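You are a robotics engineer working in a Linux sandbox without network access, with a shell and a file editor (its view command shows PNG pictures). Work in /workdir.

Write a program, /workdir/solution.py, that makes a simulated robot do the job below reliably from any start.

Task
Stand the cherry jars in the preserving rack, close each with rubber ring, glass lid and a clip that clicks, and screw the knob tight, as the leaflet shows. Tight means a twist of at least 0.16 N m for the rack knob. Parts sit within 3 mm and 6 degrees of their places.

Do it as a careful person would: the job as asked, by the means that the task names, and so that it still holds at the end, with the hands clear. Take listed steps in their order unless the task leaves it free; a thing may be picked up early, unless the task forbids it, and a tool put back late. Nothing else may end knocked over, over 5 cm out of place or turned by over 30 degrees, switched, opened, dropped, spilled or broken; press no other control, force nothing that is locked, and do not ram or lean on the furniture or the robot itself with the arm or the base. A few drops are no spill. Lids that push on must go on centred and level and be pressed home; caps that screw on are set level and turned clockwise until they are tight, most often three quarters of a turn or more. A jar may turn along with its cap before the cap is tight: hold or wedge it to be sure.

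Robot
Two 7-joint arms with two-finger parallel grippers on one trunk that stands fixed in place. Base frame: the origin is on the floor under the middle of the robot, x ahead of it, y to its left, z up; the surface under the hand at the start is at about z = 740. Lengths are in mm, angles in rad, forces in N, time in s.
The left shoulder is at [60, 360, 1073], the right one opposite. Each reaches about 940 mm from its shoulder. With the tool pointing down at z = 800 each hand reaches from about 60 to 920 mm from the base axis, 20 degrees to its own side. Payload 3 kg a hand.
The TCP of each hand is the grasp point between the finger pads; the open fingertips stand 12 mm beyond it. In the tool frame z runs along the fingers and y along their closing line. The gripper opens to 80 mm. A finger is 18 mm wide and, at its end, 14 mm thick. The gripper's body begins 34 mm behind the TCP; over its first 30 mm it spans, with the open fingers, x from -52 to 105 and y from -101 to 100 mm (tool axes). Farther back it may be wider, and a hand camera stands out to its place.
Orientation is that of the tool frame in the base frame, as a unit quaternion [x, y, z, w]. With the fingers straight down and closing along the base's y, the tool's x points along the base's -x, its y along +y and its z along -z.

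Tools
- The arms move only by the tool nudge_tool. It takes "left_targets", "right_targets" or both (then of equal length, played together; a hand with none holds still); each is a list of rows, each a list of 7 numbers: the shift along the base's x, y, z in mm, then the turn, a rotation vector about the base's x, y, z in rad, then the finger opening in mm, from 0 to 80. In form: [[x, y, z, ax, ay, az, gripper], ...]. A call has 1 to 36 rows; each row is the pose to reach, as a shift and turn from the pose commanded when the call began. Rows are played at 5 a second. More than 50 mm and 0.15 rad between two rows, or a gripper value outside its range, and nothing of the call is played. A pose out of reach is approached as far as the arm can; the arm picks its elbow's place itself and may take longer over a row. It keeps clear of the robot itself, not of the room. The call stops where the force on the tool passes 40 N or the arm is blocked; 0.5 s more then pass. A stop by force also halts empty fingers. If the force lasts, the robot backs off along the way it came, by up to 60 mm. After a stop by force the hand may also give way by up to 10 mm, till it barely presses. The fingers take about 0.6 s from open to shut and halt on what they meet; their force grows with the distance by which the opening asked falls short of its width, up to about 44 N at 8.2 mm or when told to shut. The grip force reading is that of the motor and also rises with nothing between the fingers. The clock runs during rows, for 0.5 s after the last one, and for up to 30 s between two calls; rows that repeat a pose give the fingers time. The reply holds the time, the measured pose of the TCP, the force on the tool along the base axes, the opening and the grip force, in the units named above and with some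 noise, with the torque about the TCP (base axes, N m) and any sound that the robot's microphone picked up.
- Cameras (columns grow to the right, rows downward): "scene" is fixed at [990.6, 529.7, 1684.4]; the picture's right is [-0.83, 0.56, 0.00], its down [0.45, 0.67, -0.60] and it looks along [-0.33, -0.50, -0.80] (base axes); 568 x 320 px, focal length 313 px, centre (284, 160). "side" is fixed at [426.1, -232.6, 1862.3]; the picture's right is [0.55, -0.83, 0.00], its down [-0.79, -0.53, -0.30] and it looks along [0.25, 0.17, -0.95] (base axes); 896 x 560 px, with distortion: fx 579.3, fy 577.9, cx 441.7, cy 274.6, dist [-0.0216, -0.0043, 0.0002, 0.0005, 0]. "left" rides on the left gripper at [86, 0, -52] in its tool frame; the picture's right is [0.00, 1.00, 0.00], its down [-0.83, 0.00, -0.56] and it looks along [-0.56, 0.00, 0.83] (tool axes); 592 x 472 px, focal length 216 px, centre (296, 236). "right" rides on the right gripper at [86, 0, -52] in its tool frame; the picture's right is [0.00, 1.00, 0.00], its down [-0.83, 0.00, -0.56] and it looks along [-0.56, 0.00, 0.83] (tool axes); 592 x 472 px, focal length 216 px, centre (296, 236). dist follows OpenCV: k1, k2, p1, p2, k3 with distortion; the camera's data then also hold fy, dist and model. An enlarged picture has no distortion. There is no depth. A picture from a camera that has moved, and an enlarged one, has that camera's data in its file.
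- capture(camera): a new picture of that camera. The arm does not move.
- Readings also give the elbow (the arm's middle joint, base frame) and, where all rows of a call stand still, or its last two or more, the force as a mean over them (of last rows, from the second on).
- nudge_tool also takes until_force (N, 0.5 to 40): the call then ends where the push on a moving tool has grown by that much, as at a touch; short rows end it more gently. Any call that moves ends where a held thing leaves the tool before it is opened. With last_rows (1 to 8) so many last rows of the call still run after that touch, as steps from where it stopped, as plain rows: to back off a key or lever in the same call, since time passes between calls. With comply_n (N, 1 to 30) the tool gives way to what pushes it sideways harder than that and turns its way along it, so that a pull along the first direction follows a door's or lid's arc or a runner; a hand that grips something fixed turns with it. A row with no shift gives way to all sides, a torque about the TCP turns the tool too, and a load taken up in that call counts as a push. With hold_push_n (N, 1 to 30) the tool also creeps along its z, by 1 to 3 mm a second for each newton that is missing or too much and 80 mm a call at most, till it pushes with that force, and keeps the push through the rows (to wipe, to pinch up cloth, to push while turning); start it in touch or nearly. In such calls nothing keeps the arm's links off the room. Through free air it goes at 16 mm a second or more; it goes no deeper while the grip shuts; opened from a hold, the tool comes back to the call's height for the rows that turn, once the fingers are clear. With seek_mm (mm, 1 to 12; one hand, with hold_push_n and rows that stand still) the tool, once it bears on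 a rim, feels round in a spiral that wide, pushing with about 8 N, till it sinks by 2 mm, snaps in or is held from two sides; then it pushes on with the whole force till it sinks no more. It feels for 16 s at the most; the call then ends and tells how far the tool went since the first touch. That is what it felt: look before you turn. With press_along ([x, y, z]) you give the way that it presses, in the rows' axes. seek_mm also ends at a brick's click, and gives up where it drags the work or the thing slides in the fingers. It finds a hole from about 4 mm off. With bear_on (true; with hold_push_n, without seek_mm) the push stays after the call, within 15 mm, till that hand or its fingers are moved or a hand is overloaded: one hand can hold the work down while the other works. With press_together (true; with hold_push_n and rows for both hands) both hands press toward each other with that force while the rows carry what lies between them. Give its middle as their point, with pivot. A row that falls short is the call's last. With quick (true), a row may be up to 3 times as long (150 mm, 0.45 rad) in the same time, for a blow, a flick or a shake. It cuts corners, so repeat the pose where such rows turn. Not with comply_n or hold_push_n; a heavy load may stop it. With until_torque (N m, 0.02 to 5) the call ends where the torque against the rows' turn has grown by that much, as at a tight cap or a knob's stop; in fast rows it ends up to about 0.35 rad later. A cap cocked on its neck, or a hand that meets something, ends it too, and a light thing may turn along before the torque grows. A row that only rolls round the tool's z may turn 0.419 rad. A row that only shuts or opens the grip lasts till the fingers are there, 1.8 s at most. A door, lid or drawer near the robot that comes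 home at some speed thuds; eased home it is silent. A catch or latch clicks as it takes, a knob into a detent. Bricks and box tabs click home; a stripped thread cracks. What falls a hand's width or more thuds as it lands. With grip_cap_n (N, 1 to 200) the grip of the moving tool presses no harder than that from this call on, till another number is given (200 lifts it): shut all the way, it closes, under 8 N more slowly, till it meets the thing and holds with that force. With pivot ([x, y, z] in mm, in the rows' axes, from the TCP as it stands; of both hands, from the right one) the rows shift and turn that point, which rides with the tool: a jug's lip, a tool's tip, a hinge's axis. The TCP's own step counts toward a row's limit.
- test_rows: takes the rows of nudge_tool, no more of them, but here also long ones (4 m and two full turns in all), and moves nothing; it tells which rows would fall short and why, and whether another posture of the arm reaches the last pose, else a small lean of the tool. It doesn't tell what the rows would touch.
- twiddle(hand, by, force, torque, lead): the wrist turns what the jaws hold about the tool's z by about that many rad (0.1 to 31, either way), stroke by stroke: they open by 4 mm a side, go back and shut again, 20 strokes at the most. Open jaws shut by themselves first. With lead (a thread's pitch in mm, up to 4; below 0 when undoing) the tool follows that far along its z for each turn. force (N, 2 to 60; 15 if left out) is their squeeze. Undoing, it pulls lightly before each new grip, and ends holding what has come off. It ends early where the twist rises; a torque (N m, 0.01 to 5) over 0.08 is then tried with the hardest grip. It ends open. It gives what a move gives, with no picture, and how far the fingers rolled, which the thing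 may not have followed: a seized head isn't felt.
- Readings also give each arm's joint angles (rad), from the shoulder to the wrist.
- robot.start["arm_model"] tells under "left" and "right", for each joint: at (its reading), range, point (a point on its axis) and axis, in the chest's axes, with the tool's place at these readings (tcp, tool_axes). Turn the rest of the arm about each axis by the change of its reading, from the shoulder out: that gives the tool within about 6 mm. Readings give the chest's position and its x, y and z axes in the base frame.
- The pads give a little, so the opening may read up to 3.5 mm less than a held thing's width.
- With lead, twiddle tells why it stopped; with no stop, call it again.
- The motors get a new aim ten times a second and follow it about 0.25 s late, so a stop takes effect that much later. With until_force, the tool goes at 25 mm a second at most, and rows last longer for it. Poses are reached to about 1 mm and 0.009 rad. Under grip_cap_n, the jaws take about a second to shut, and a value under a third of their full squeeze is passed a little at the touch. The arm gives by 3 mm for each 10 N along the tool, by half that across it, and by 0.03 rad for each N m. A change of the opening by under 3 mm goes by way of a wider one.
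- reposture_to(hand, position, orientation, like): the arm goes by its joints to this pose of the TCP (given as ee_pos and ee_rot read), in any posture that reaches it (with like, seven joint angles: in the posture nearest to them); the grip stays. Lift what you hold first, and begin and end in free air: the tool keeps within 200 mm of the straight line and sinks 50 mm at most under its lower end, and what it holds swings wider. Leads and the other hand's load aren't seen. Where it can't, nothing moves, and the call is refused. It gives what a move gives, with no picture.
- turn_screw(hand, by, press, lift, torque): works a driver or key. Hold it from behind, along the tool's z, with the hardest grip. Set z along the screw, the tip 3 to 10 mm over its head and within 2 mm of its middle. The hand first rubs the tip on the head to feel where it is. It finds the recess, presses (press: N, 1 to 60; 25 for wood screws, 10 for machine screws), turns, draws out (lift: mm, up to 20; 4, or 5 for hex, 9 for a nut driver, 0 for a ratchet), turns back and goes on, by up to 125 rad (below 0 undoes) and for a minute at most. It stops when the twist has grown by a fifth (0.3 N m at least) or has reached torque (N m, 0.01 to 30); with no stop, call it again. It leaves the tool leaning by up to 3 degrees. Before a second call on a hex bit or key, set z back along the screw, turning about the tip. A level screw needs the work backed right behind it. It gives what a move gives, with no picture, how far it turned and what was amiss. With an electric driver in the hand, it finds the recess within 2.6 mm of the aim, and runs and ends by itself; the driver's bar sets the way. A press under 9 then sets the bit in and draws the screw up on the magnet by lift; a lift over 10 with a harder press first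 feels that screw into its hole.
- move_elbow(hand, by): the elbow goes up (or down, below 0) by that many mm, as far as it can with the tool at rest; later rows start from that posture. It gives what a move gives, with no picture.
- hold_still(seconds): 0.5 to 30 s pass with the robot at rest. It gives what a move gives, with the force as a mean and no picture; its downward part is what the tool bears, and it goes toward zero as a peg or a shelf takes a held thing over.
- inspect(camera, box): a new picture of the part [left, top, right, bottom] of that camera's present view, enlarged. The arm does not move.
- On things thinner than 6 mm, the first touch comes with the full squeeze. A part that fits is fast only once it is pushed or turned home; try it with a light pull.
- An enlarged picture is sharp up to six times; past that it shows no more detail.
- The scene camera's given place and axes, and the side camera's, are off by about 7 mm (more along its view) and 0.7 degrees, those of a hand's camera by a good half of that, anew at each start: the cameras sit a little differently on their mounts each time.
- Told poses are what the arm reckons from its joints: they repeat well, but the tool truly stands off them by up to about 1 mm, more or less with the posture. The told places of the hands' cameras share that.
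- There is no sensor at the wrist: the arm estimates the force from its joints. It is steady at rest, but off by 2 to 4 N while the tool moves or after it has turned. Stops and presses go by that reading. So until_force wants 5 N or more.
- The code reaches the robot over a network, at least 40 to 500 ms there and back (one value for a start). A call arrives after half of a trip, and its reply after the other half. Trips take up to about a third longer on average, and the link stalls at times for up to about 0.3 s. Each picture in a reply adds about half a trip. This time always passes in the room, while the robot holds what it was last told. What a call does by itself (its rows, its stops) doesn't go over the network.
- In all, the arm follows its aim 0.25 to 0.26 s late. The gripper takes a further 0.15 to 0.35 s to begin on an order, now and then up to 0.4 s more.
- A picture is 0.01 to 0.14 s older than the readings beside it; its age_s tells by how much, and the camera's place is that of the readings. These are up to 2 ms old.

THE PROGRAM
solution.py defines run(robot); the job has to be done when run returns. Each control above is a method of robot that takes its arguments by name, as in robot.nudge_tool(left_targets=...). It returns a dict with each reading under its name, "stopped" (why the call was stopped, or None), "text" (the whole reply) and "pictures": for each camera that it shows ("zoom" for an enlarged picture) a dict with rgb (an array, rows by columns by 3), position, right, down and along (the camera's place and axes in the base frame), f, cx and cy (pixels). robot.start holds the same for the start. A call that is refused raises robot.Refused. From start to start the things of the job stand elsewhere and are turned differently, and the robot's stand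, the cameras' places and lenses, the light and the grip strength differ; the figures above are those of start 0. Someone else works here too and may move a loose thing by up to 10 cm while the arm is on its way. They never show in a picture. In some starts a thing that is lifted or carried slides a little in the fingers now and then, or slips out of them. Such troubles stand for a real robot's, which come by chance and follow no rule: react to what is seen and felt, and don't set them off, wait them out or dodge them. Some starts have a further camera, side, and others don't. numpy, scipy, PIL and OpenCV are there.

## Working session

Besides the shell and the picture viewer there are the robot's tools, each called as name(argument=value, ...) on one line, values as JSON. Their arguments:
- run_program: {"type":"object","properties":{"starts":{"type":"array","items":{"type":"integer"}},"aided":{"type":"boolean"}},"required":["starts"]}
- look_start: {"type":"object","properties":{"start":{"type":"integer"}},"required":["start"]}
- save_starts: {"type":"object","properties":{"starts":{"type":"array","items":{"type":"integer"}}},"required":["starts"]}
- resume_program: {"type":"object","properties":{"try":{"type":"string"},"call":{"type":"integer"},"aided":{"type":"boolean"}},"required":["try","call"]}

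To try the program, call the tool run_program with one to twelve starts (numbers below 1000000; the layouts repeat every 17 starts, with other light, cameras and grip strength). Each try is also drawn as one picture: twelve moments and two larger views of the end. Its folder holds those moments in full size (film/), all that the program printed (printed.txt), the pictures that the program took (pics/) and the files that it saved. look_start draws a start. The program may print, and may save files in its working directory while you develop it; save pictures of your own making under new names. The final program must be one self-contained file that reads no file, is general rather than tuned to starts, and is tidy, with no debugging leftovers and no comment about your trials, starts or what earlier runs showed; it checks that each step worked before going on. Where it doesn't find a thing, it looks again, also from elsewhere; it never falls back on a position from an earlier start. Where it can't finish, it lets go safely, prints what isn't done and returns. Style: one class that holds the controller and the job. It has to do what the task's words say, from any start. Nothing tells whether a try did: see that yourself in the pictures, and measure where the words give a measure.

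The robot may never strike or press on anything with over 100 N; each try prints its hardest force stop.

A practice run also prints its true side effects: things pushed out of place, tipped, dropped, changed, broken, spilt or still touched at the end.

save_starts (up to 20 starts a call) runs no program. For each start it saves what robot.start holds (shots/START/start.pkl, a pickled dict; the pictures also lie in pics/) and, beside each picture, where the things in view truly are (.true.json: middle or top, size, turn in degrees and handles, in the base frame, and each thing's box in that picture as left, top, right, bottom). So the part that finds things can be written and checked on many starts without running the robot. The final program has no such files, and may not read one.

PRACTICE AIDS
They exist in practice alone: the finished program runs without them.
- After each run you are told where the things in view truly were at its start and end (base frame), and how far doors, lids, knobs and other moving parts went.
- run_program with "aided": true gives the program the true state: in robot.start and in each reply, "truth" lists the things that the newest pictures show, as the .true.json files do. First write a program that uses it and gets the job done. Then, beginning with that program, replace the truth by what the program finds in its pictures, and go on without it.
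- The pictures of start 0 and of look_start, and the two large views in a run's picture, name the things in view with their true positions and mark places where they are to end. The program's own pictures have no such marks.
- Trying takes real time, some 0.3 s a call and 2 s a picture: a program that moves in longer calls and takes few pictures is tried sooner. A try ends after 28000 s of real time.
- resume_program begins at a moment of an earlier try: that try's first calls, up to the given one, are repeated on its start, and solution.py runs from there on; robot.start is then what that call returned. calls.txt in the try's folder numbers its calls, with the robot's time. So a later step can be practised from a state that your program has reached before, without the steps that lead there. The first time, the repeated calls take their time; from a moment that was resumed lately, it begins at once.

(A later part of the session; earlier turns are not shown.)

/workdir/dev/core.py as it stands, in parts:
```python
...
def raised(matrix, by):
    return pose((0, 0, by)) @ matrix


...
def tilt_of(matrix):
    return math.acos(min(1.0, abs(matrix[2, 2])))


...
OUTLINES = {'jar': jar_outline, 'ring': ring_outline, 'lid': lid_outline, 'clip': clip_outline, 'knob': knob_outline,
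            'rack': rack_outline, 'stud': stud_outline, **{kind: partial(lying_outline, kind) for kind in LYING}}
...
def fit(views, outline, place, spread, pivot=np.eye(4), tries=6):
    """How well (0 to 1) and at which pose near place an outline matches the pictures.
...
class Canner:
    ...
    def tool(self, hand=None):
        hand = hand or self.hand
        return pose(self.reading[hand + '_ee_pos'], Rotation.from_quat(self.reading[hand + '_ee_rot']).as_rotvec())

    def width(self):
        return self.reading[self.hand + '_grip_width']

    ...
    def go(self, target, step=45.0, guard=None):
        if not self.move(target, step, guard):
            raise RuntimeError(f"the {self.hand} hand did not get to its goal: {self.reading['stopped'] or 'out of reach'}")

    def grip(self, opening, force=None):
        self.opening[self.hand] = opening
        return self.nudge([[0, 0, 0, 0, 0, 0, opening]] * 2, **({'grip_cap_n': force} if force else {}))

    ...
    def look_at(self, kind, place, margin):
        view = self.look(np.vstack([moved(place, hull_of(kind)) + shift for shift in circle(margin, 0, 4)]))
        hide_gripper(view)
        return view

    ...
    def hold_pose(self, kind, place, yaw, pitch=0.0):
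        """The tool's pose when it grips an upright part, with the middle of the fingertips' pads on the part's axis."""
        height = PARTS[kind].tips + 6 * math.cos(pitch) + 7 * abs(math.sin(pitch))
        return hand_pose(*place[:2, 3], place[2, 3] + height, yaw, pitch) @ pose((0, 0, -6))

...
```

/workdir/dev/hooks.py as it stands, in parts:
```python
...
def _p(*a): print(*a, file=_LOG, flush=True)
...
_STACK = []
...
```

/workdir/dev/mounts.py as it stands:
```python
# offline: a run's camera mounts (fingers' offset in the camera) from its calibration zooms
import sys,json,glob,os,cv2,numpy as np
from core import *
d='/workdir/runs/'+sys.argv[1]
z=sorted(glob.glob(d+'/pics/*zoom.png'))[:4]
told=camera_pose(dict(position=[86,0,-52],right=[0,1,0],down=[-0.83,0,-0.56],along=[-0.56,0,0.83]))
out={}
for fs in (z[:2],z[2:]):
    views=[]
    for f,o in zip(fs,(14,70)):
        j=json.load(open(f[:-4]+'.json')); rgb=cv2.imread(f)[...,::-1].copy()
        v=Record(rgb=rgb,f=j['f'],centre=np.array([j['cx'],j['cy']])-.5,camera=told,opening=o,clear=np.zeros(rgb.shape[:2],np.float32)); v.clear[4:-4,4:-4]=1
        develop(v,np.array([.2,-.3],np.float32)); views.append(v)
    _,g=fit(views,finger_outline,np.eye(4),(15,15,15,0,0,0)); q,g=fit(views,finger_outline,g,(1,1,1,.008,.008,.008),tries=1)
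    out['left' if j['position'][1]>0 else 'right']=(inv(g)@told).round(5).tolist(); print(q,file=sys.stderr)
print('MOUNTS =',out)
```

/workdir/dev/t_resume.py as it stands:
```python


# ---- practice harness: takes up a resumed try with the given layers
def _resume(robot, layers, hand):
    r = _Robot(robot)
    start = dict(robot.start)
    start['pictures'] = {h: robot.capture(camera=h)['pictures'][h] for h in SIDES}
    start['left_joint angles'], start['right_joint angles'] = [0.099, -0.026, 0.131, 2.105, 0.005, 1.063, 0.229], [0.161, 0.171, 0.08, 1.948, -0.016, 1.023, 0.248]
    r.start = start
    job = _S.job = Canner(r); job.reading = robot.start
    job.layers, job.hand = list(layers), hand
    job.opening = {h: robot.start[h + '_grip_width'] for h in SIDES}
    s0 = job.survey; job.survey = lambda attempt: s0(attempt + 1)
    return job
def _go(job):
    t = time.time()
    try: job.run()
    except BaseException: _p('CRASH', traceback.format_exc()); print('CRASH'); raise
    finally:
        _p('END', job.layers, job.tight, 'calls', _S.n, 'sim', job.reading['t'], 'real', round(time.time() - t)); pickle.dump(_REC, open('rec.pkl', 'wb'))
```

View /tmp/m1.png

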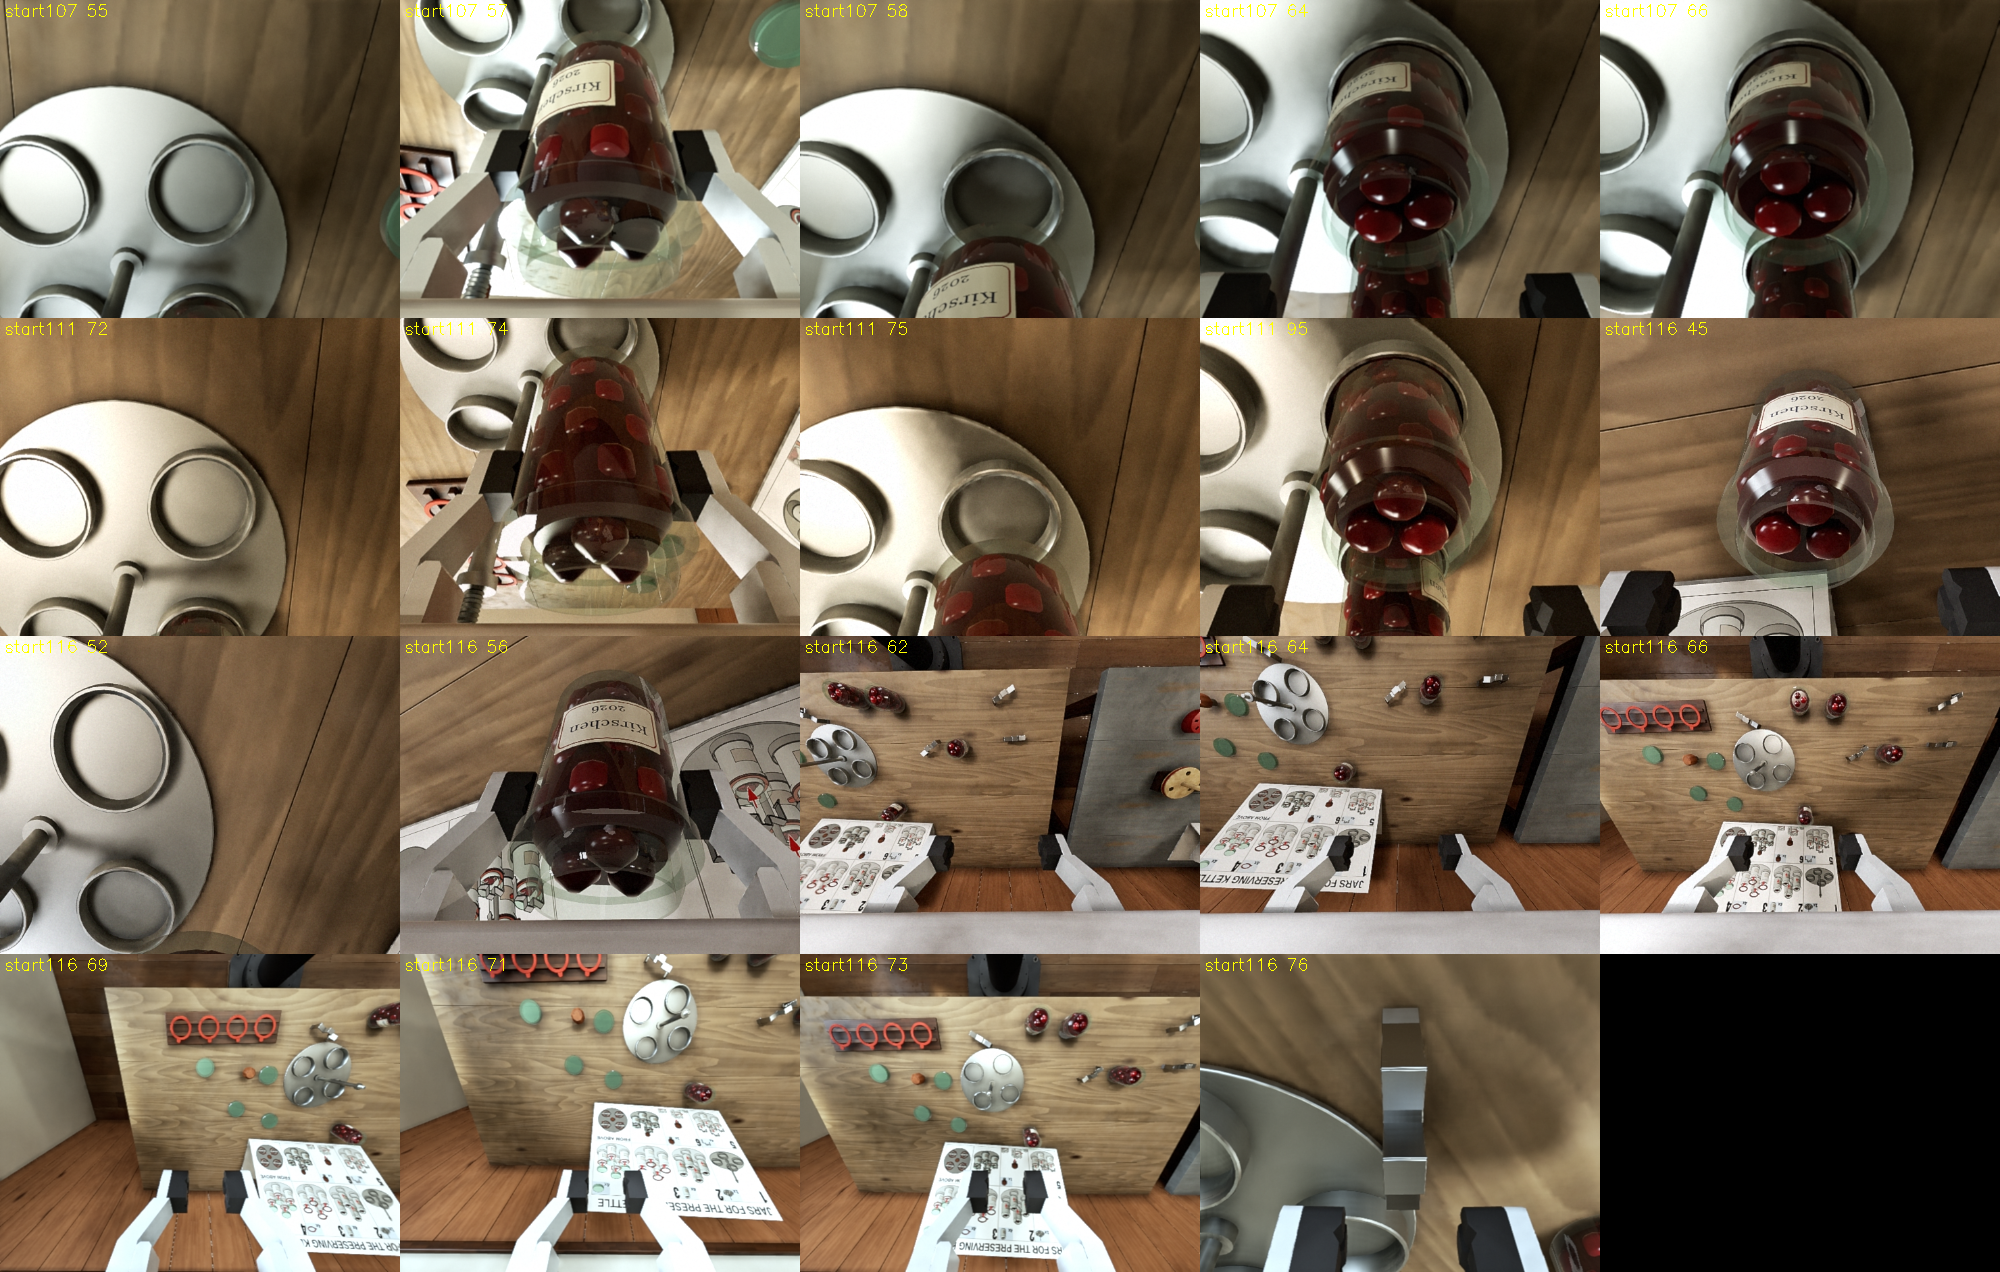

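View /tmp/m2.png

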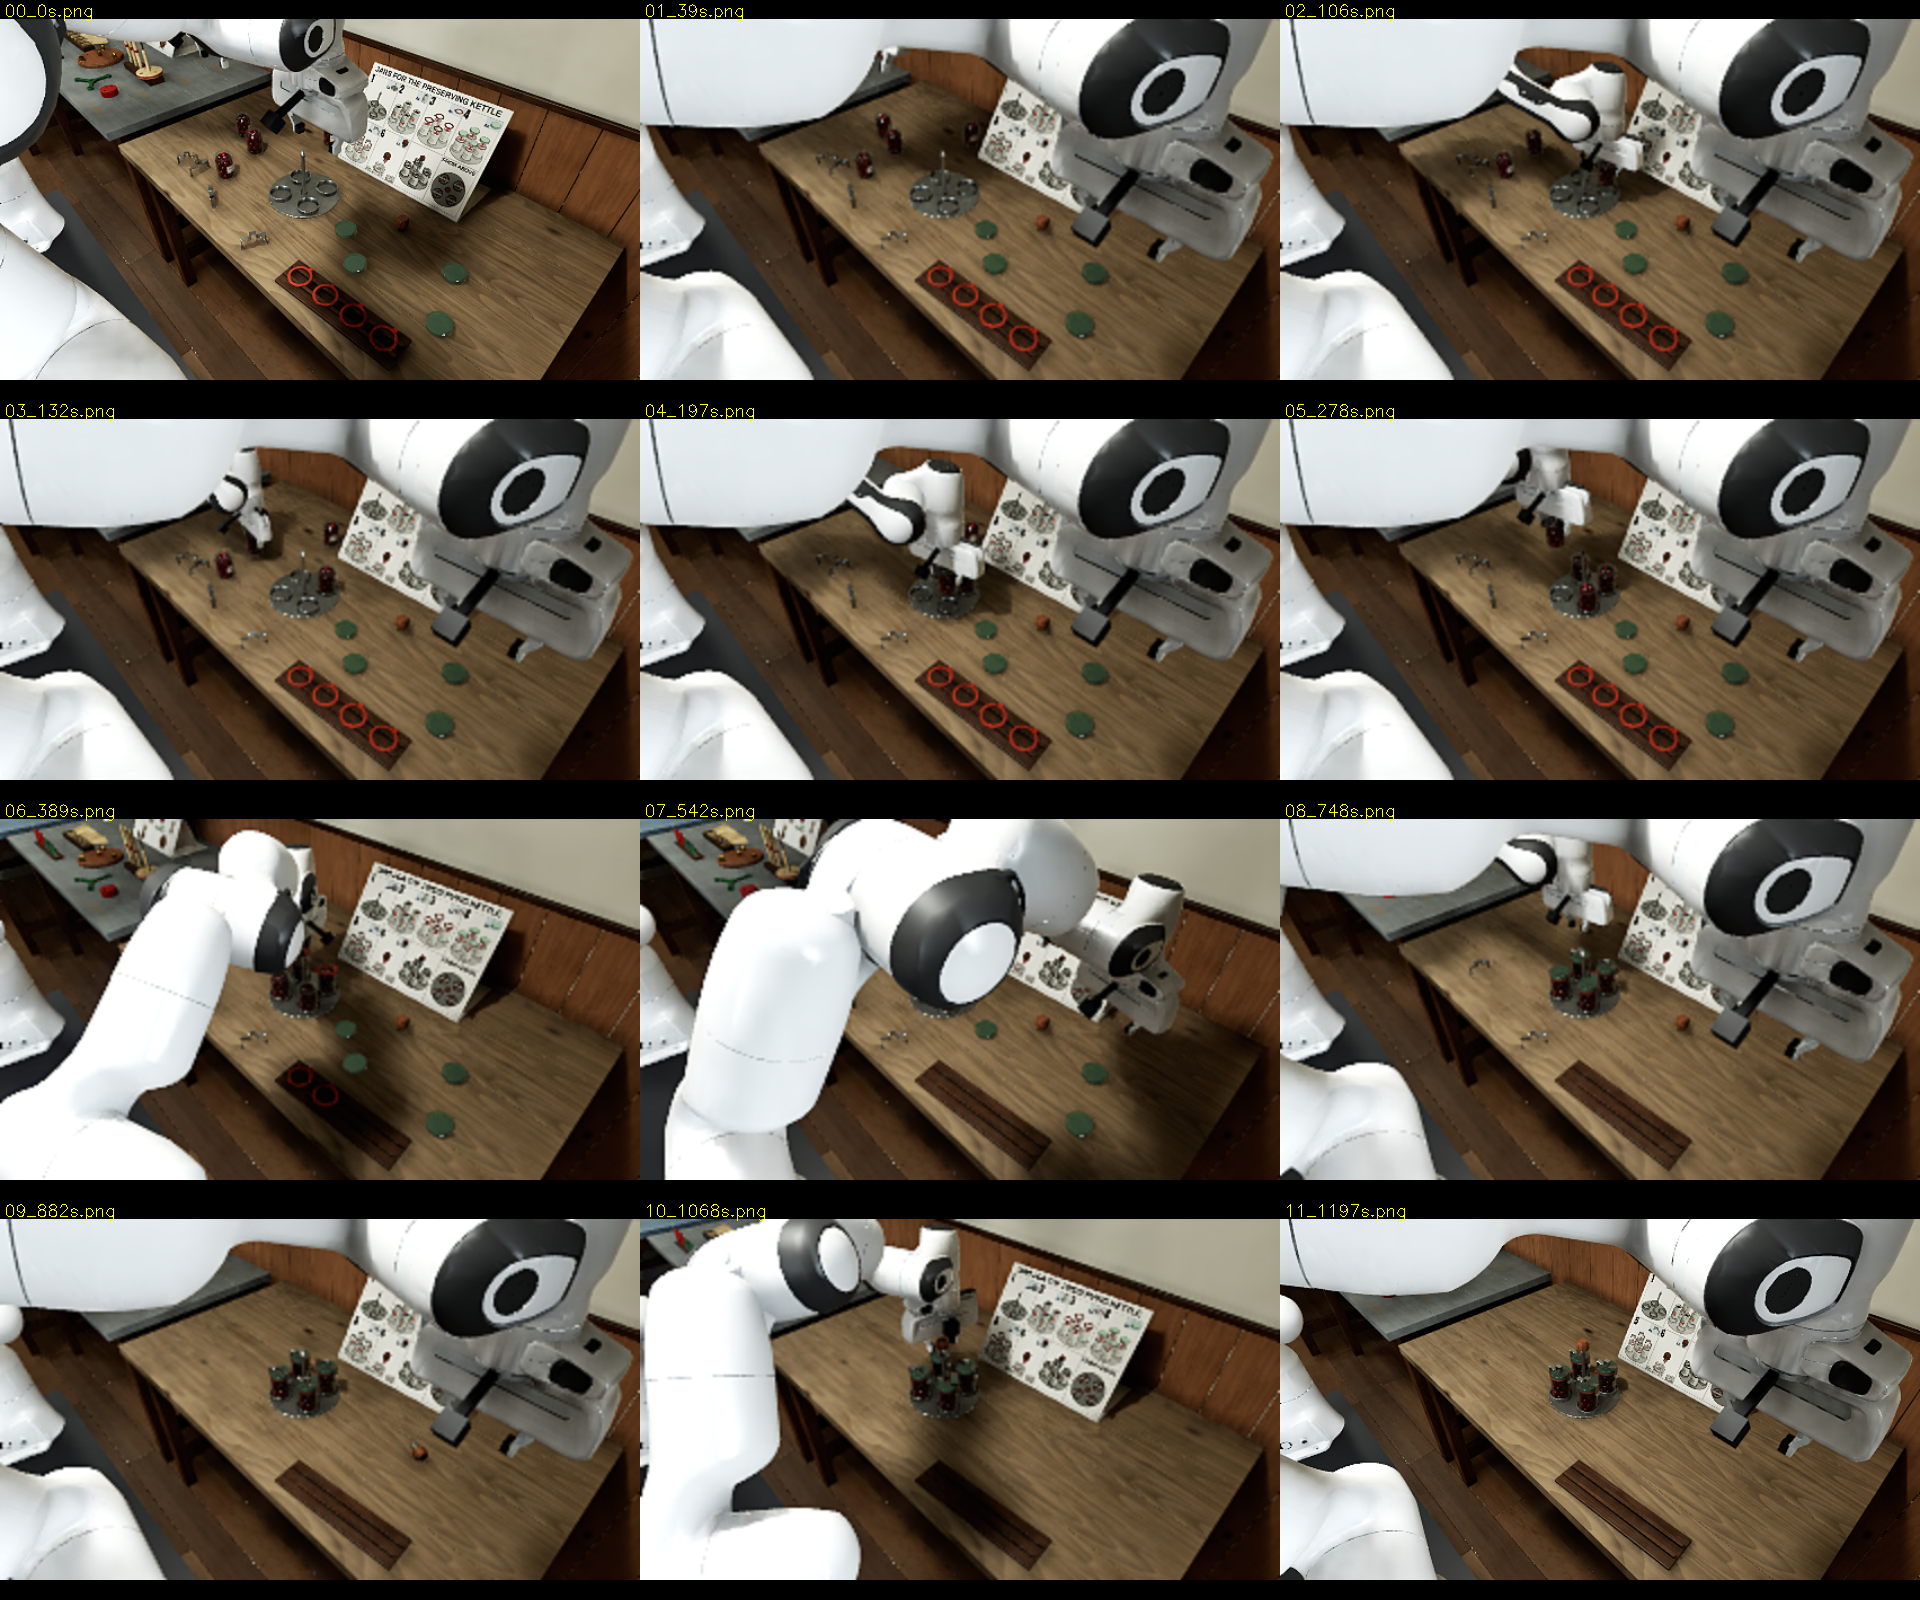

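```bash
cd /workdir/dev; (cat core.py hooks.py t_resume.py; python3 mounts.py 030_start105 2>/dev/null; cat <<'E'
def run(robot):
    job = _resume(robot, [0, 0, 0, 0], 'left'); job.mount = {h: np.array(m) for h, m in MOUNTS.items()}
    job.opening['left'] = 0
    _p(robot.start['text'][:600])
    jar = job.tool() @ inv(job.hold_pose('jar', np.eye(4), 0))
    def see():
        v = job.look_at('jar', jar, 14); q, P = fit([v], OUTLINES['jar'], jar, (6, 6, 8, .05, .05, 0)); _p('in tool', (inv(v.tool) @ P)[:3, 3], 'tilt', np.degrees(tilt_of(P)))
    _STACK.append('x'); see()
    w = job.width(); job.grip(w + 10); see()
    job.grip(w + 15); see()
    job.go(raised(job.aim['left'], 20)); see()
    job.go(raised(job.aim['left'], 40)); see()
E
) > ../solution.py
```

```text
(no output)
```

resume_program(try="030_start105", call=41)

```text
start 105: the program ran to its end; ended at 125 s after 11 calls; force stops 0; side effects: none; picture: runs/031_start105/film.png
truly, at the start (base frame, mm): preserving rack middle [581.0, 3.0, 813.0], turned -93.0 degrees; small cherry jar middle [527.0, 185.0, 780.0], turned 39.0 degrees; rubber jar ring middle [424.0, -135.0, 757.0], turned -10.0 degrees; glass jar lid middle [574.0, -285.0, 746.0], turned 85.0 degrees; small cherry jar middle [679.0, 221.0, 780.0], turned -164.0 degrees; rubber jar ring middle [423.0, -209.0, 757.0], turned 10.0 degrees; glass jar lid middle [754.0, -146.0, 746.0], turned -10.0 degrees; small cherry jar middle [741.0, 26.0, 780.0], turned 60.0 degrees; rubber jar ring middle [423.0, -284.0, 757.0], turned 5.0 degrees; glass jar lid middle [519.0, -444.0, 746.0], turned -27.0 degrees; small cherry jar middle [411.0, 501.0, 780.0], turned 56.0 degrees; rubber jar ring middle [422.0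, -360.0, 757.0], turned -15.0 degrees; glass jar lid middle [716.0, -260.0, 746.0], turned -38.0 degrees; spring clip middle [386.0, 20.0, 761.0], turned -92.0 degrees; spring clip middle [447.0, 185.0, 761.0], turned -101.0 degrees; spring clip middle [702.0, 383.0, 761.0], turned -18.0 degrees
truly, at the end (base frame, mm): preserving rack middle [581.0, 4.0, 813.0], turned -93.0 degrees; small cherry jar middle [527.0, 185.0, 780.0], turned 39.0 degrees; rubber jar ring middle [424.0, -135.0, 757.0], turned -10.0 degrees; glass jar lid middle [574.0, -285.0, 746.0], turned 85.0 degrees; small cherry jar middle [679.0, 221.0, 780.0], turned -164.0 degrees; rubber jar ring middle [423.0, -209.0, 757.0], turned 10.0 degrees; glass jar lid middle [754.0, -146.0, 746.0], turned -10.0 degrees; small cherry jar middle [741.0, 26.0, 780.0], turned 60.0 degrees; rubber jar ring middle [423.0, -284.0, 757.0], turned 5.0 degrees; glass jar lid middle [519.0, -444.0, 746.0], turned -27.0 degrees; small cherry jar middle [625.0, 32.0, 781.0], turned -1.0 degrees; rubber jar ring middle [422.0, -360.0, 757.0], turned -15.0 degrees; glass jar lid middle [716.0, -260.0, 746.0], turned -38.0 degrees; spring clip middle [386.0, 20.0, 761.0], turned -92.0 degrees; spring clip middle [447.0, 185.0, 761.0], turned -101.0 degrees; spring clip middle [702.0, 383.0, 761.0], turned -18.0 degrees
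```

```bash
cd /workdir/runs; cp ../dev/core_v9.py ../solution.py; cut -c1-220 031_start105/log.txt; python3 - <<'E'
import glob,cv2,numpy as np,os
fs=sorted(glob.glob('031_start105/pics/*.png'))
print(fs)
fs=[f for f in fs if 'zoom' in f or '_left' in f][-6:]
ims=[cv2.imread(f) for f in fs]
ims=[cv2.resize(i,(592,472)) for i in ims]
cv2.imwrite('/tmp/m.png',np.vstack([np.hstack(ims[i:i+3]) for i in (0,3)]))
E
```

```text
t: 107.6
left_ee_pos: [628.3, 46.7, 804.6]
left_ee_rot: [0.033, 0.999, 0.0, 0.0]
left_contact_force: [-1.0, 1.2, -3.5]
left_ft_torque: [-0.21, -0.25, 0.12]
left_grip_width: 51.0
left_gripper_force: 23.7
left_joint angles: [0.459, 0.681, 0.047, 1.81, -0.051, 0.653, 0.469]
left_elbow: [294.1, 239.9, 1267.0]
right_ee_pos: [449.9, -559.8, 1149.8]
right_ee_rot: [0.001, 1.0, -0.001, 0.002]
right_contact_force: [0.0, 1.0, 1.2]
right_ft_torque: [-0.05, 0.07, -0.14]
right_grip_width: 69.7
right_gripper_force: 0.0
right_joint angles: [0.03, -0.426, -0.435, 2.265, -0.183, 1.269, -0.314]
right_elbow: [-2.
  fit x jar_outline [1] q0.53 [628.6  46.5 744.2] y-3.8 t0.3 d [ 0.31 -0.22 -5.89] [-0.29  0.17 -0.  ]
in tool [-0.31 -0.22 60.59] tilt 0.33773882219842394
    2 nudge 112.8 l [628.2, 45.5, 804.3] F [-1.1, -2.1, -3.5] w 60.5 0.0 J0.4 
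  fit x jar_outline [3] q0.53 [628.4  47.2 745.1] y-3.8 t3.3 d [ 0.07  0.48 -4.95] [-3.22  0.44  0.  ]
in tool [-0.13  1.36 59.28] tilt 3.251146917199196
    4 nudge 117.0 l [628.8, 47.1, 803.3] F [-1.1, -0.9, -3.9] w 66.0 0.0 J0.4 
  fit x jar_outline [5] q0.48 [627.6  47.1 746.6] y-3.7 t6.4 d [-0.73  0.34 -3.5 ] [-6.32  1.22  0.  ]
in tool [ 1.33  0.28 56.86] tilt 6.440154250374647
    6 nudge 120.7 l [628.6, 46.5, 824.9] F [0.4, -1.4, 0.2] w 66.6 0.5 J0.4 
  fit x jar_outline [7] q0.31 [619.7  48.2 750. ] y-3.8 t2.1 d [-8.65  0.89 -0.12] [-0.72  1.98  0.  ]
in tool [ 8.55  0.97 74.88] tilt 2.110703318468155
    8 nudge 124.5 l [628.1, 46.7, 864.6] F [1.1, -0.1, -0.3] w 66.3 0.0 J0.4 
  fit x jar_outline [9] q0.22 [627.   46.8 750.6] y-3.8 t0.5 d [-1.3   0.05  0.45] [ 0.01  0.49 -0.  ]
in tool [  0.82   0.28 113.76] tilt 0.493711358387446
['031_start105/pics/055_left.png', '031_start105/pics/056_right.png', '031_start105/pics/057_zoom.png', '031_start105/pics/060_zoom.png', '031_start105/pics/062_zoom.png', '031_start105/pics/065_zoom.png', '031_start105/pics/067_zoom.png']
```

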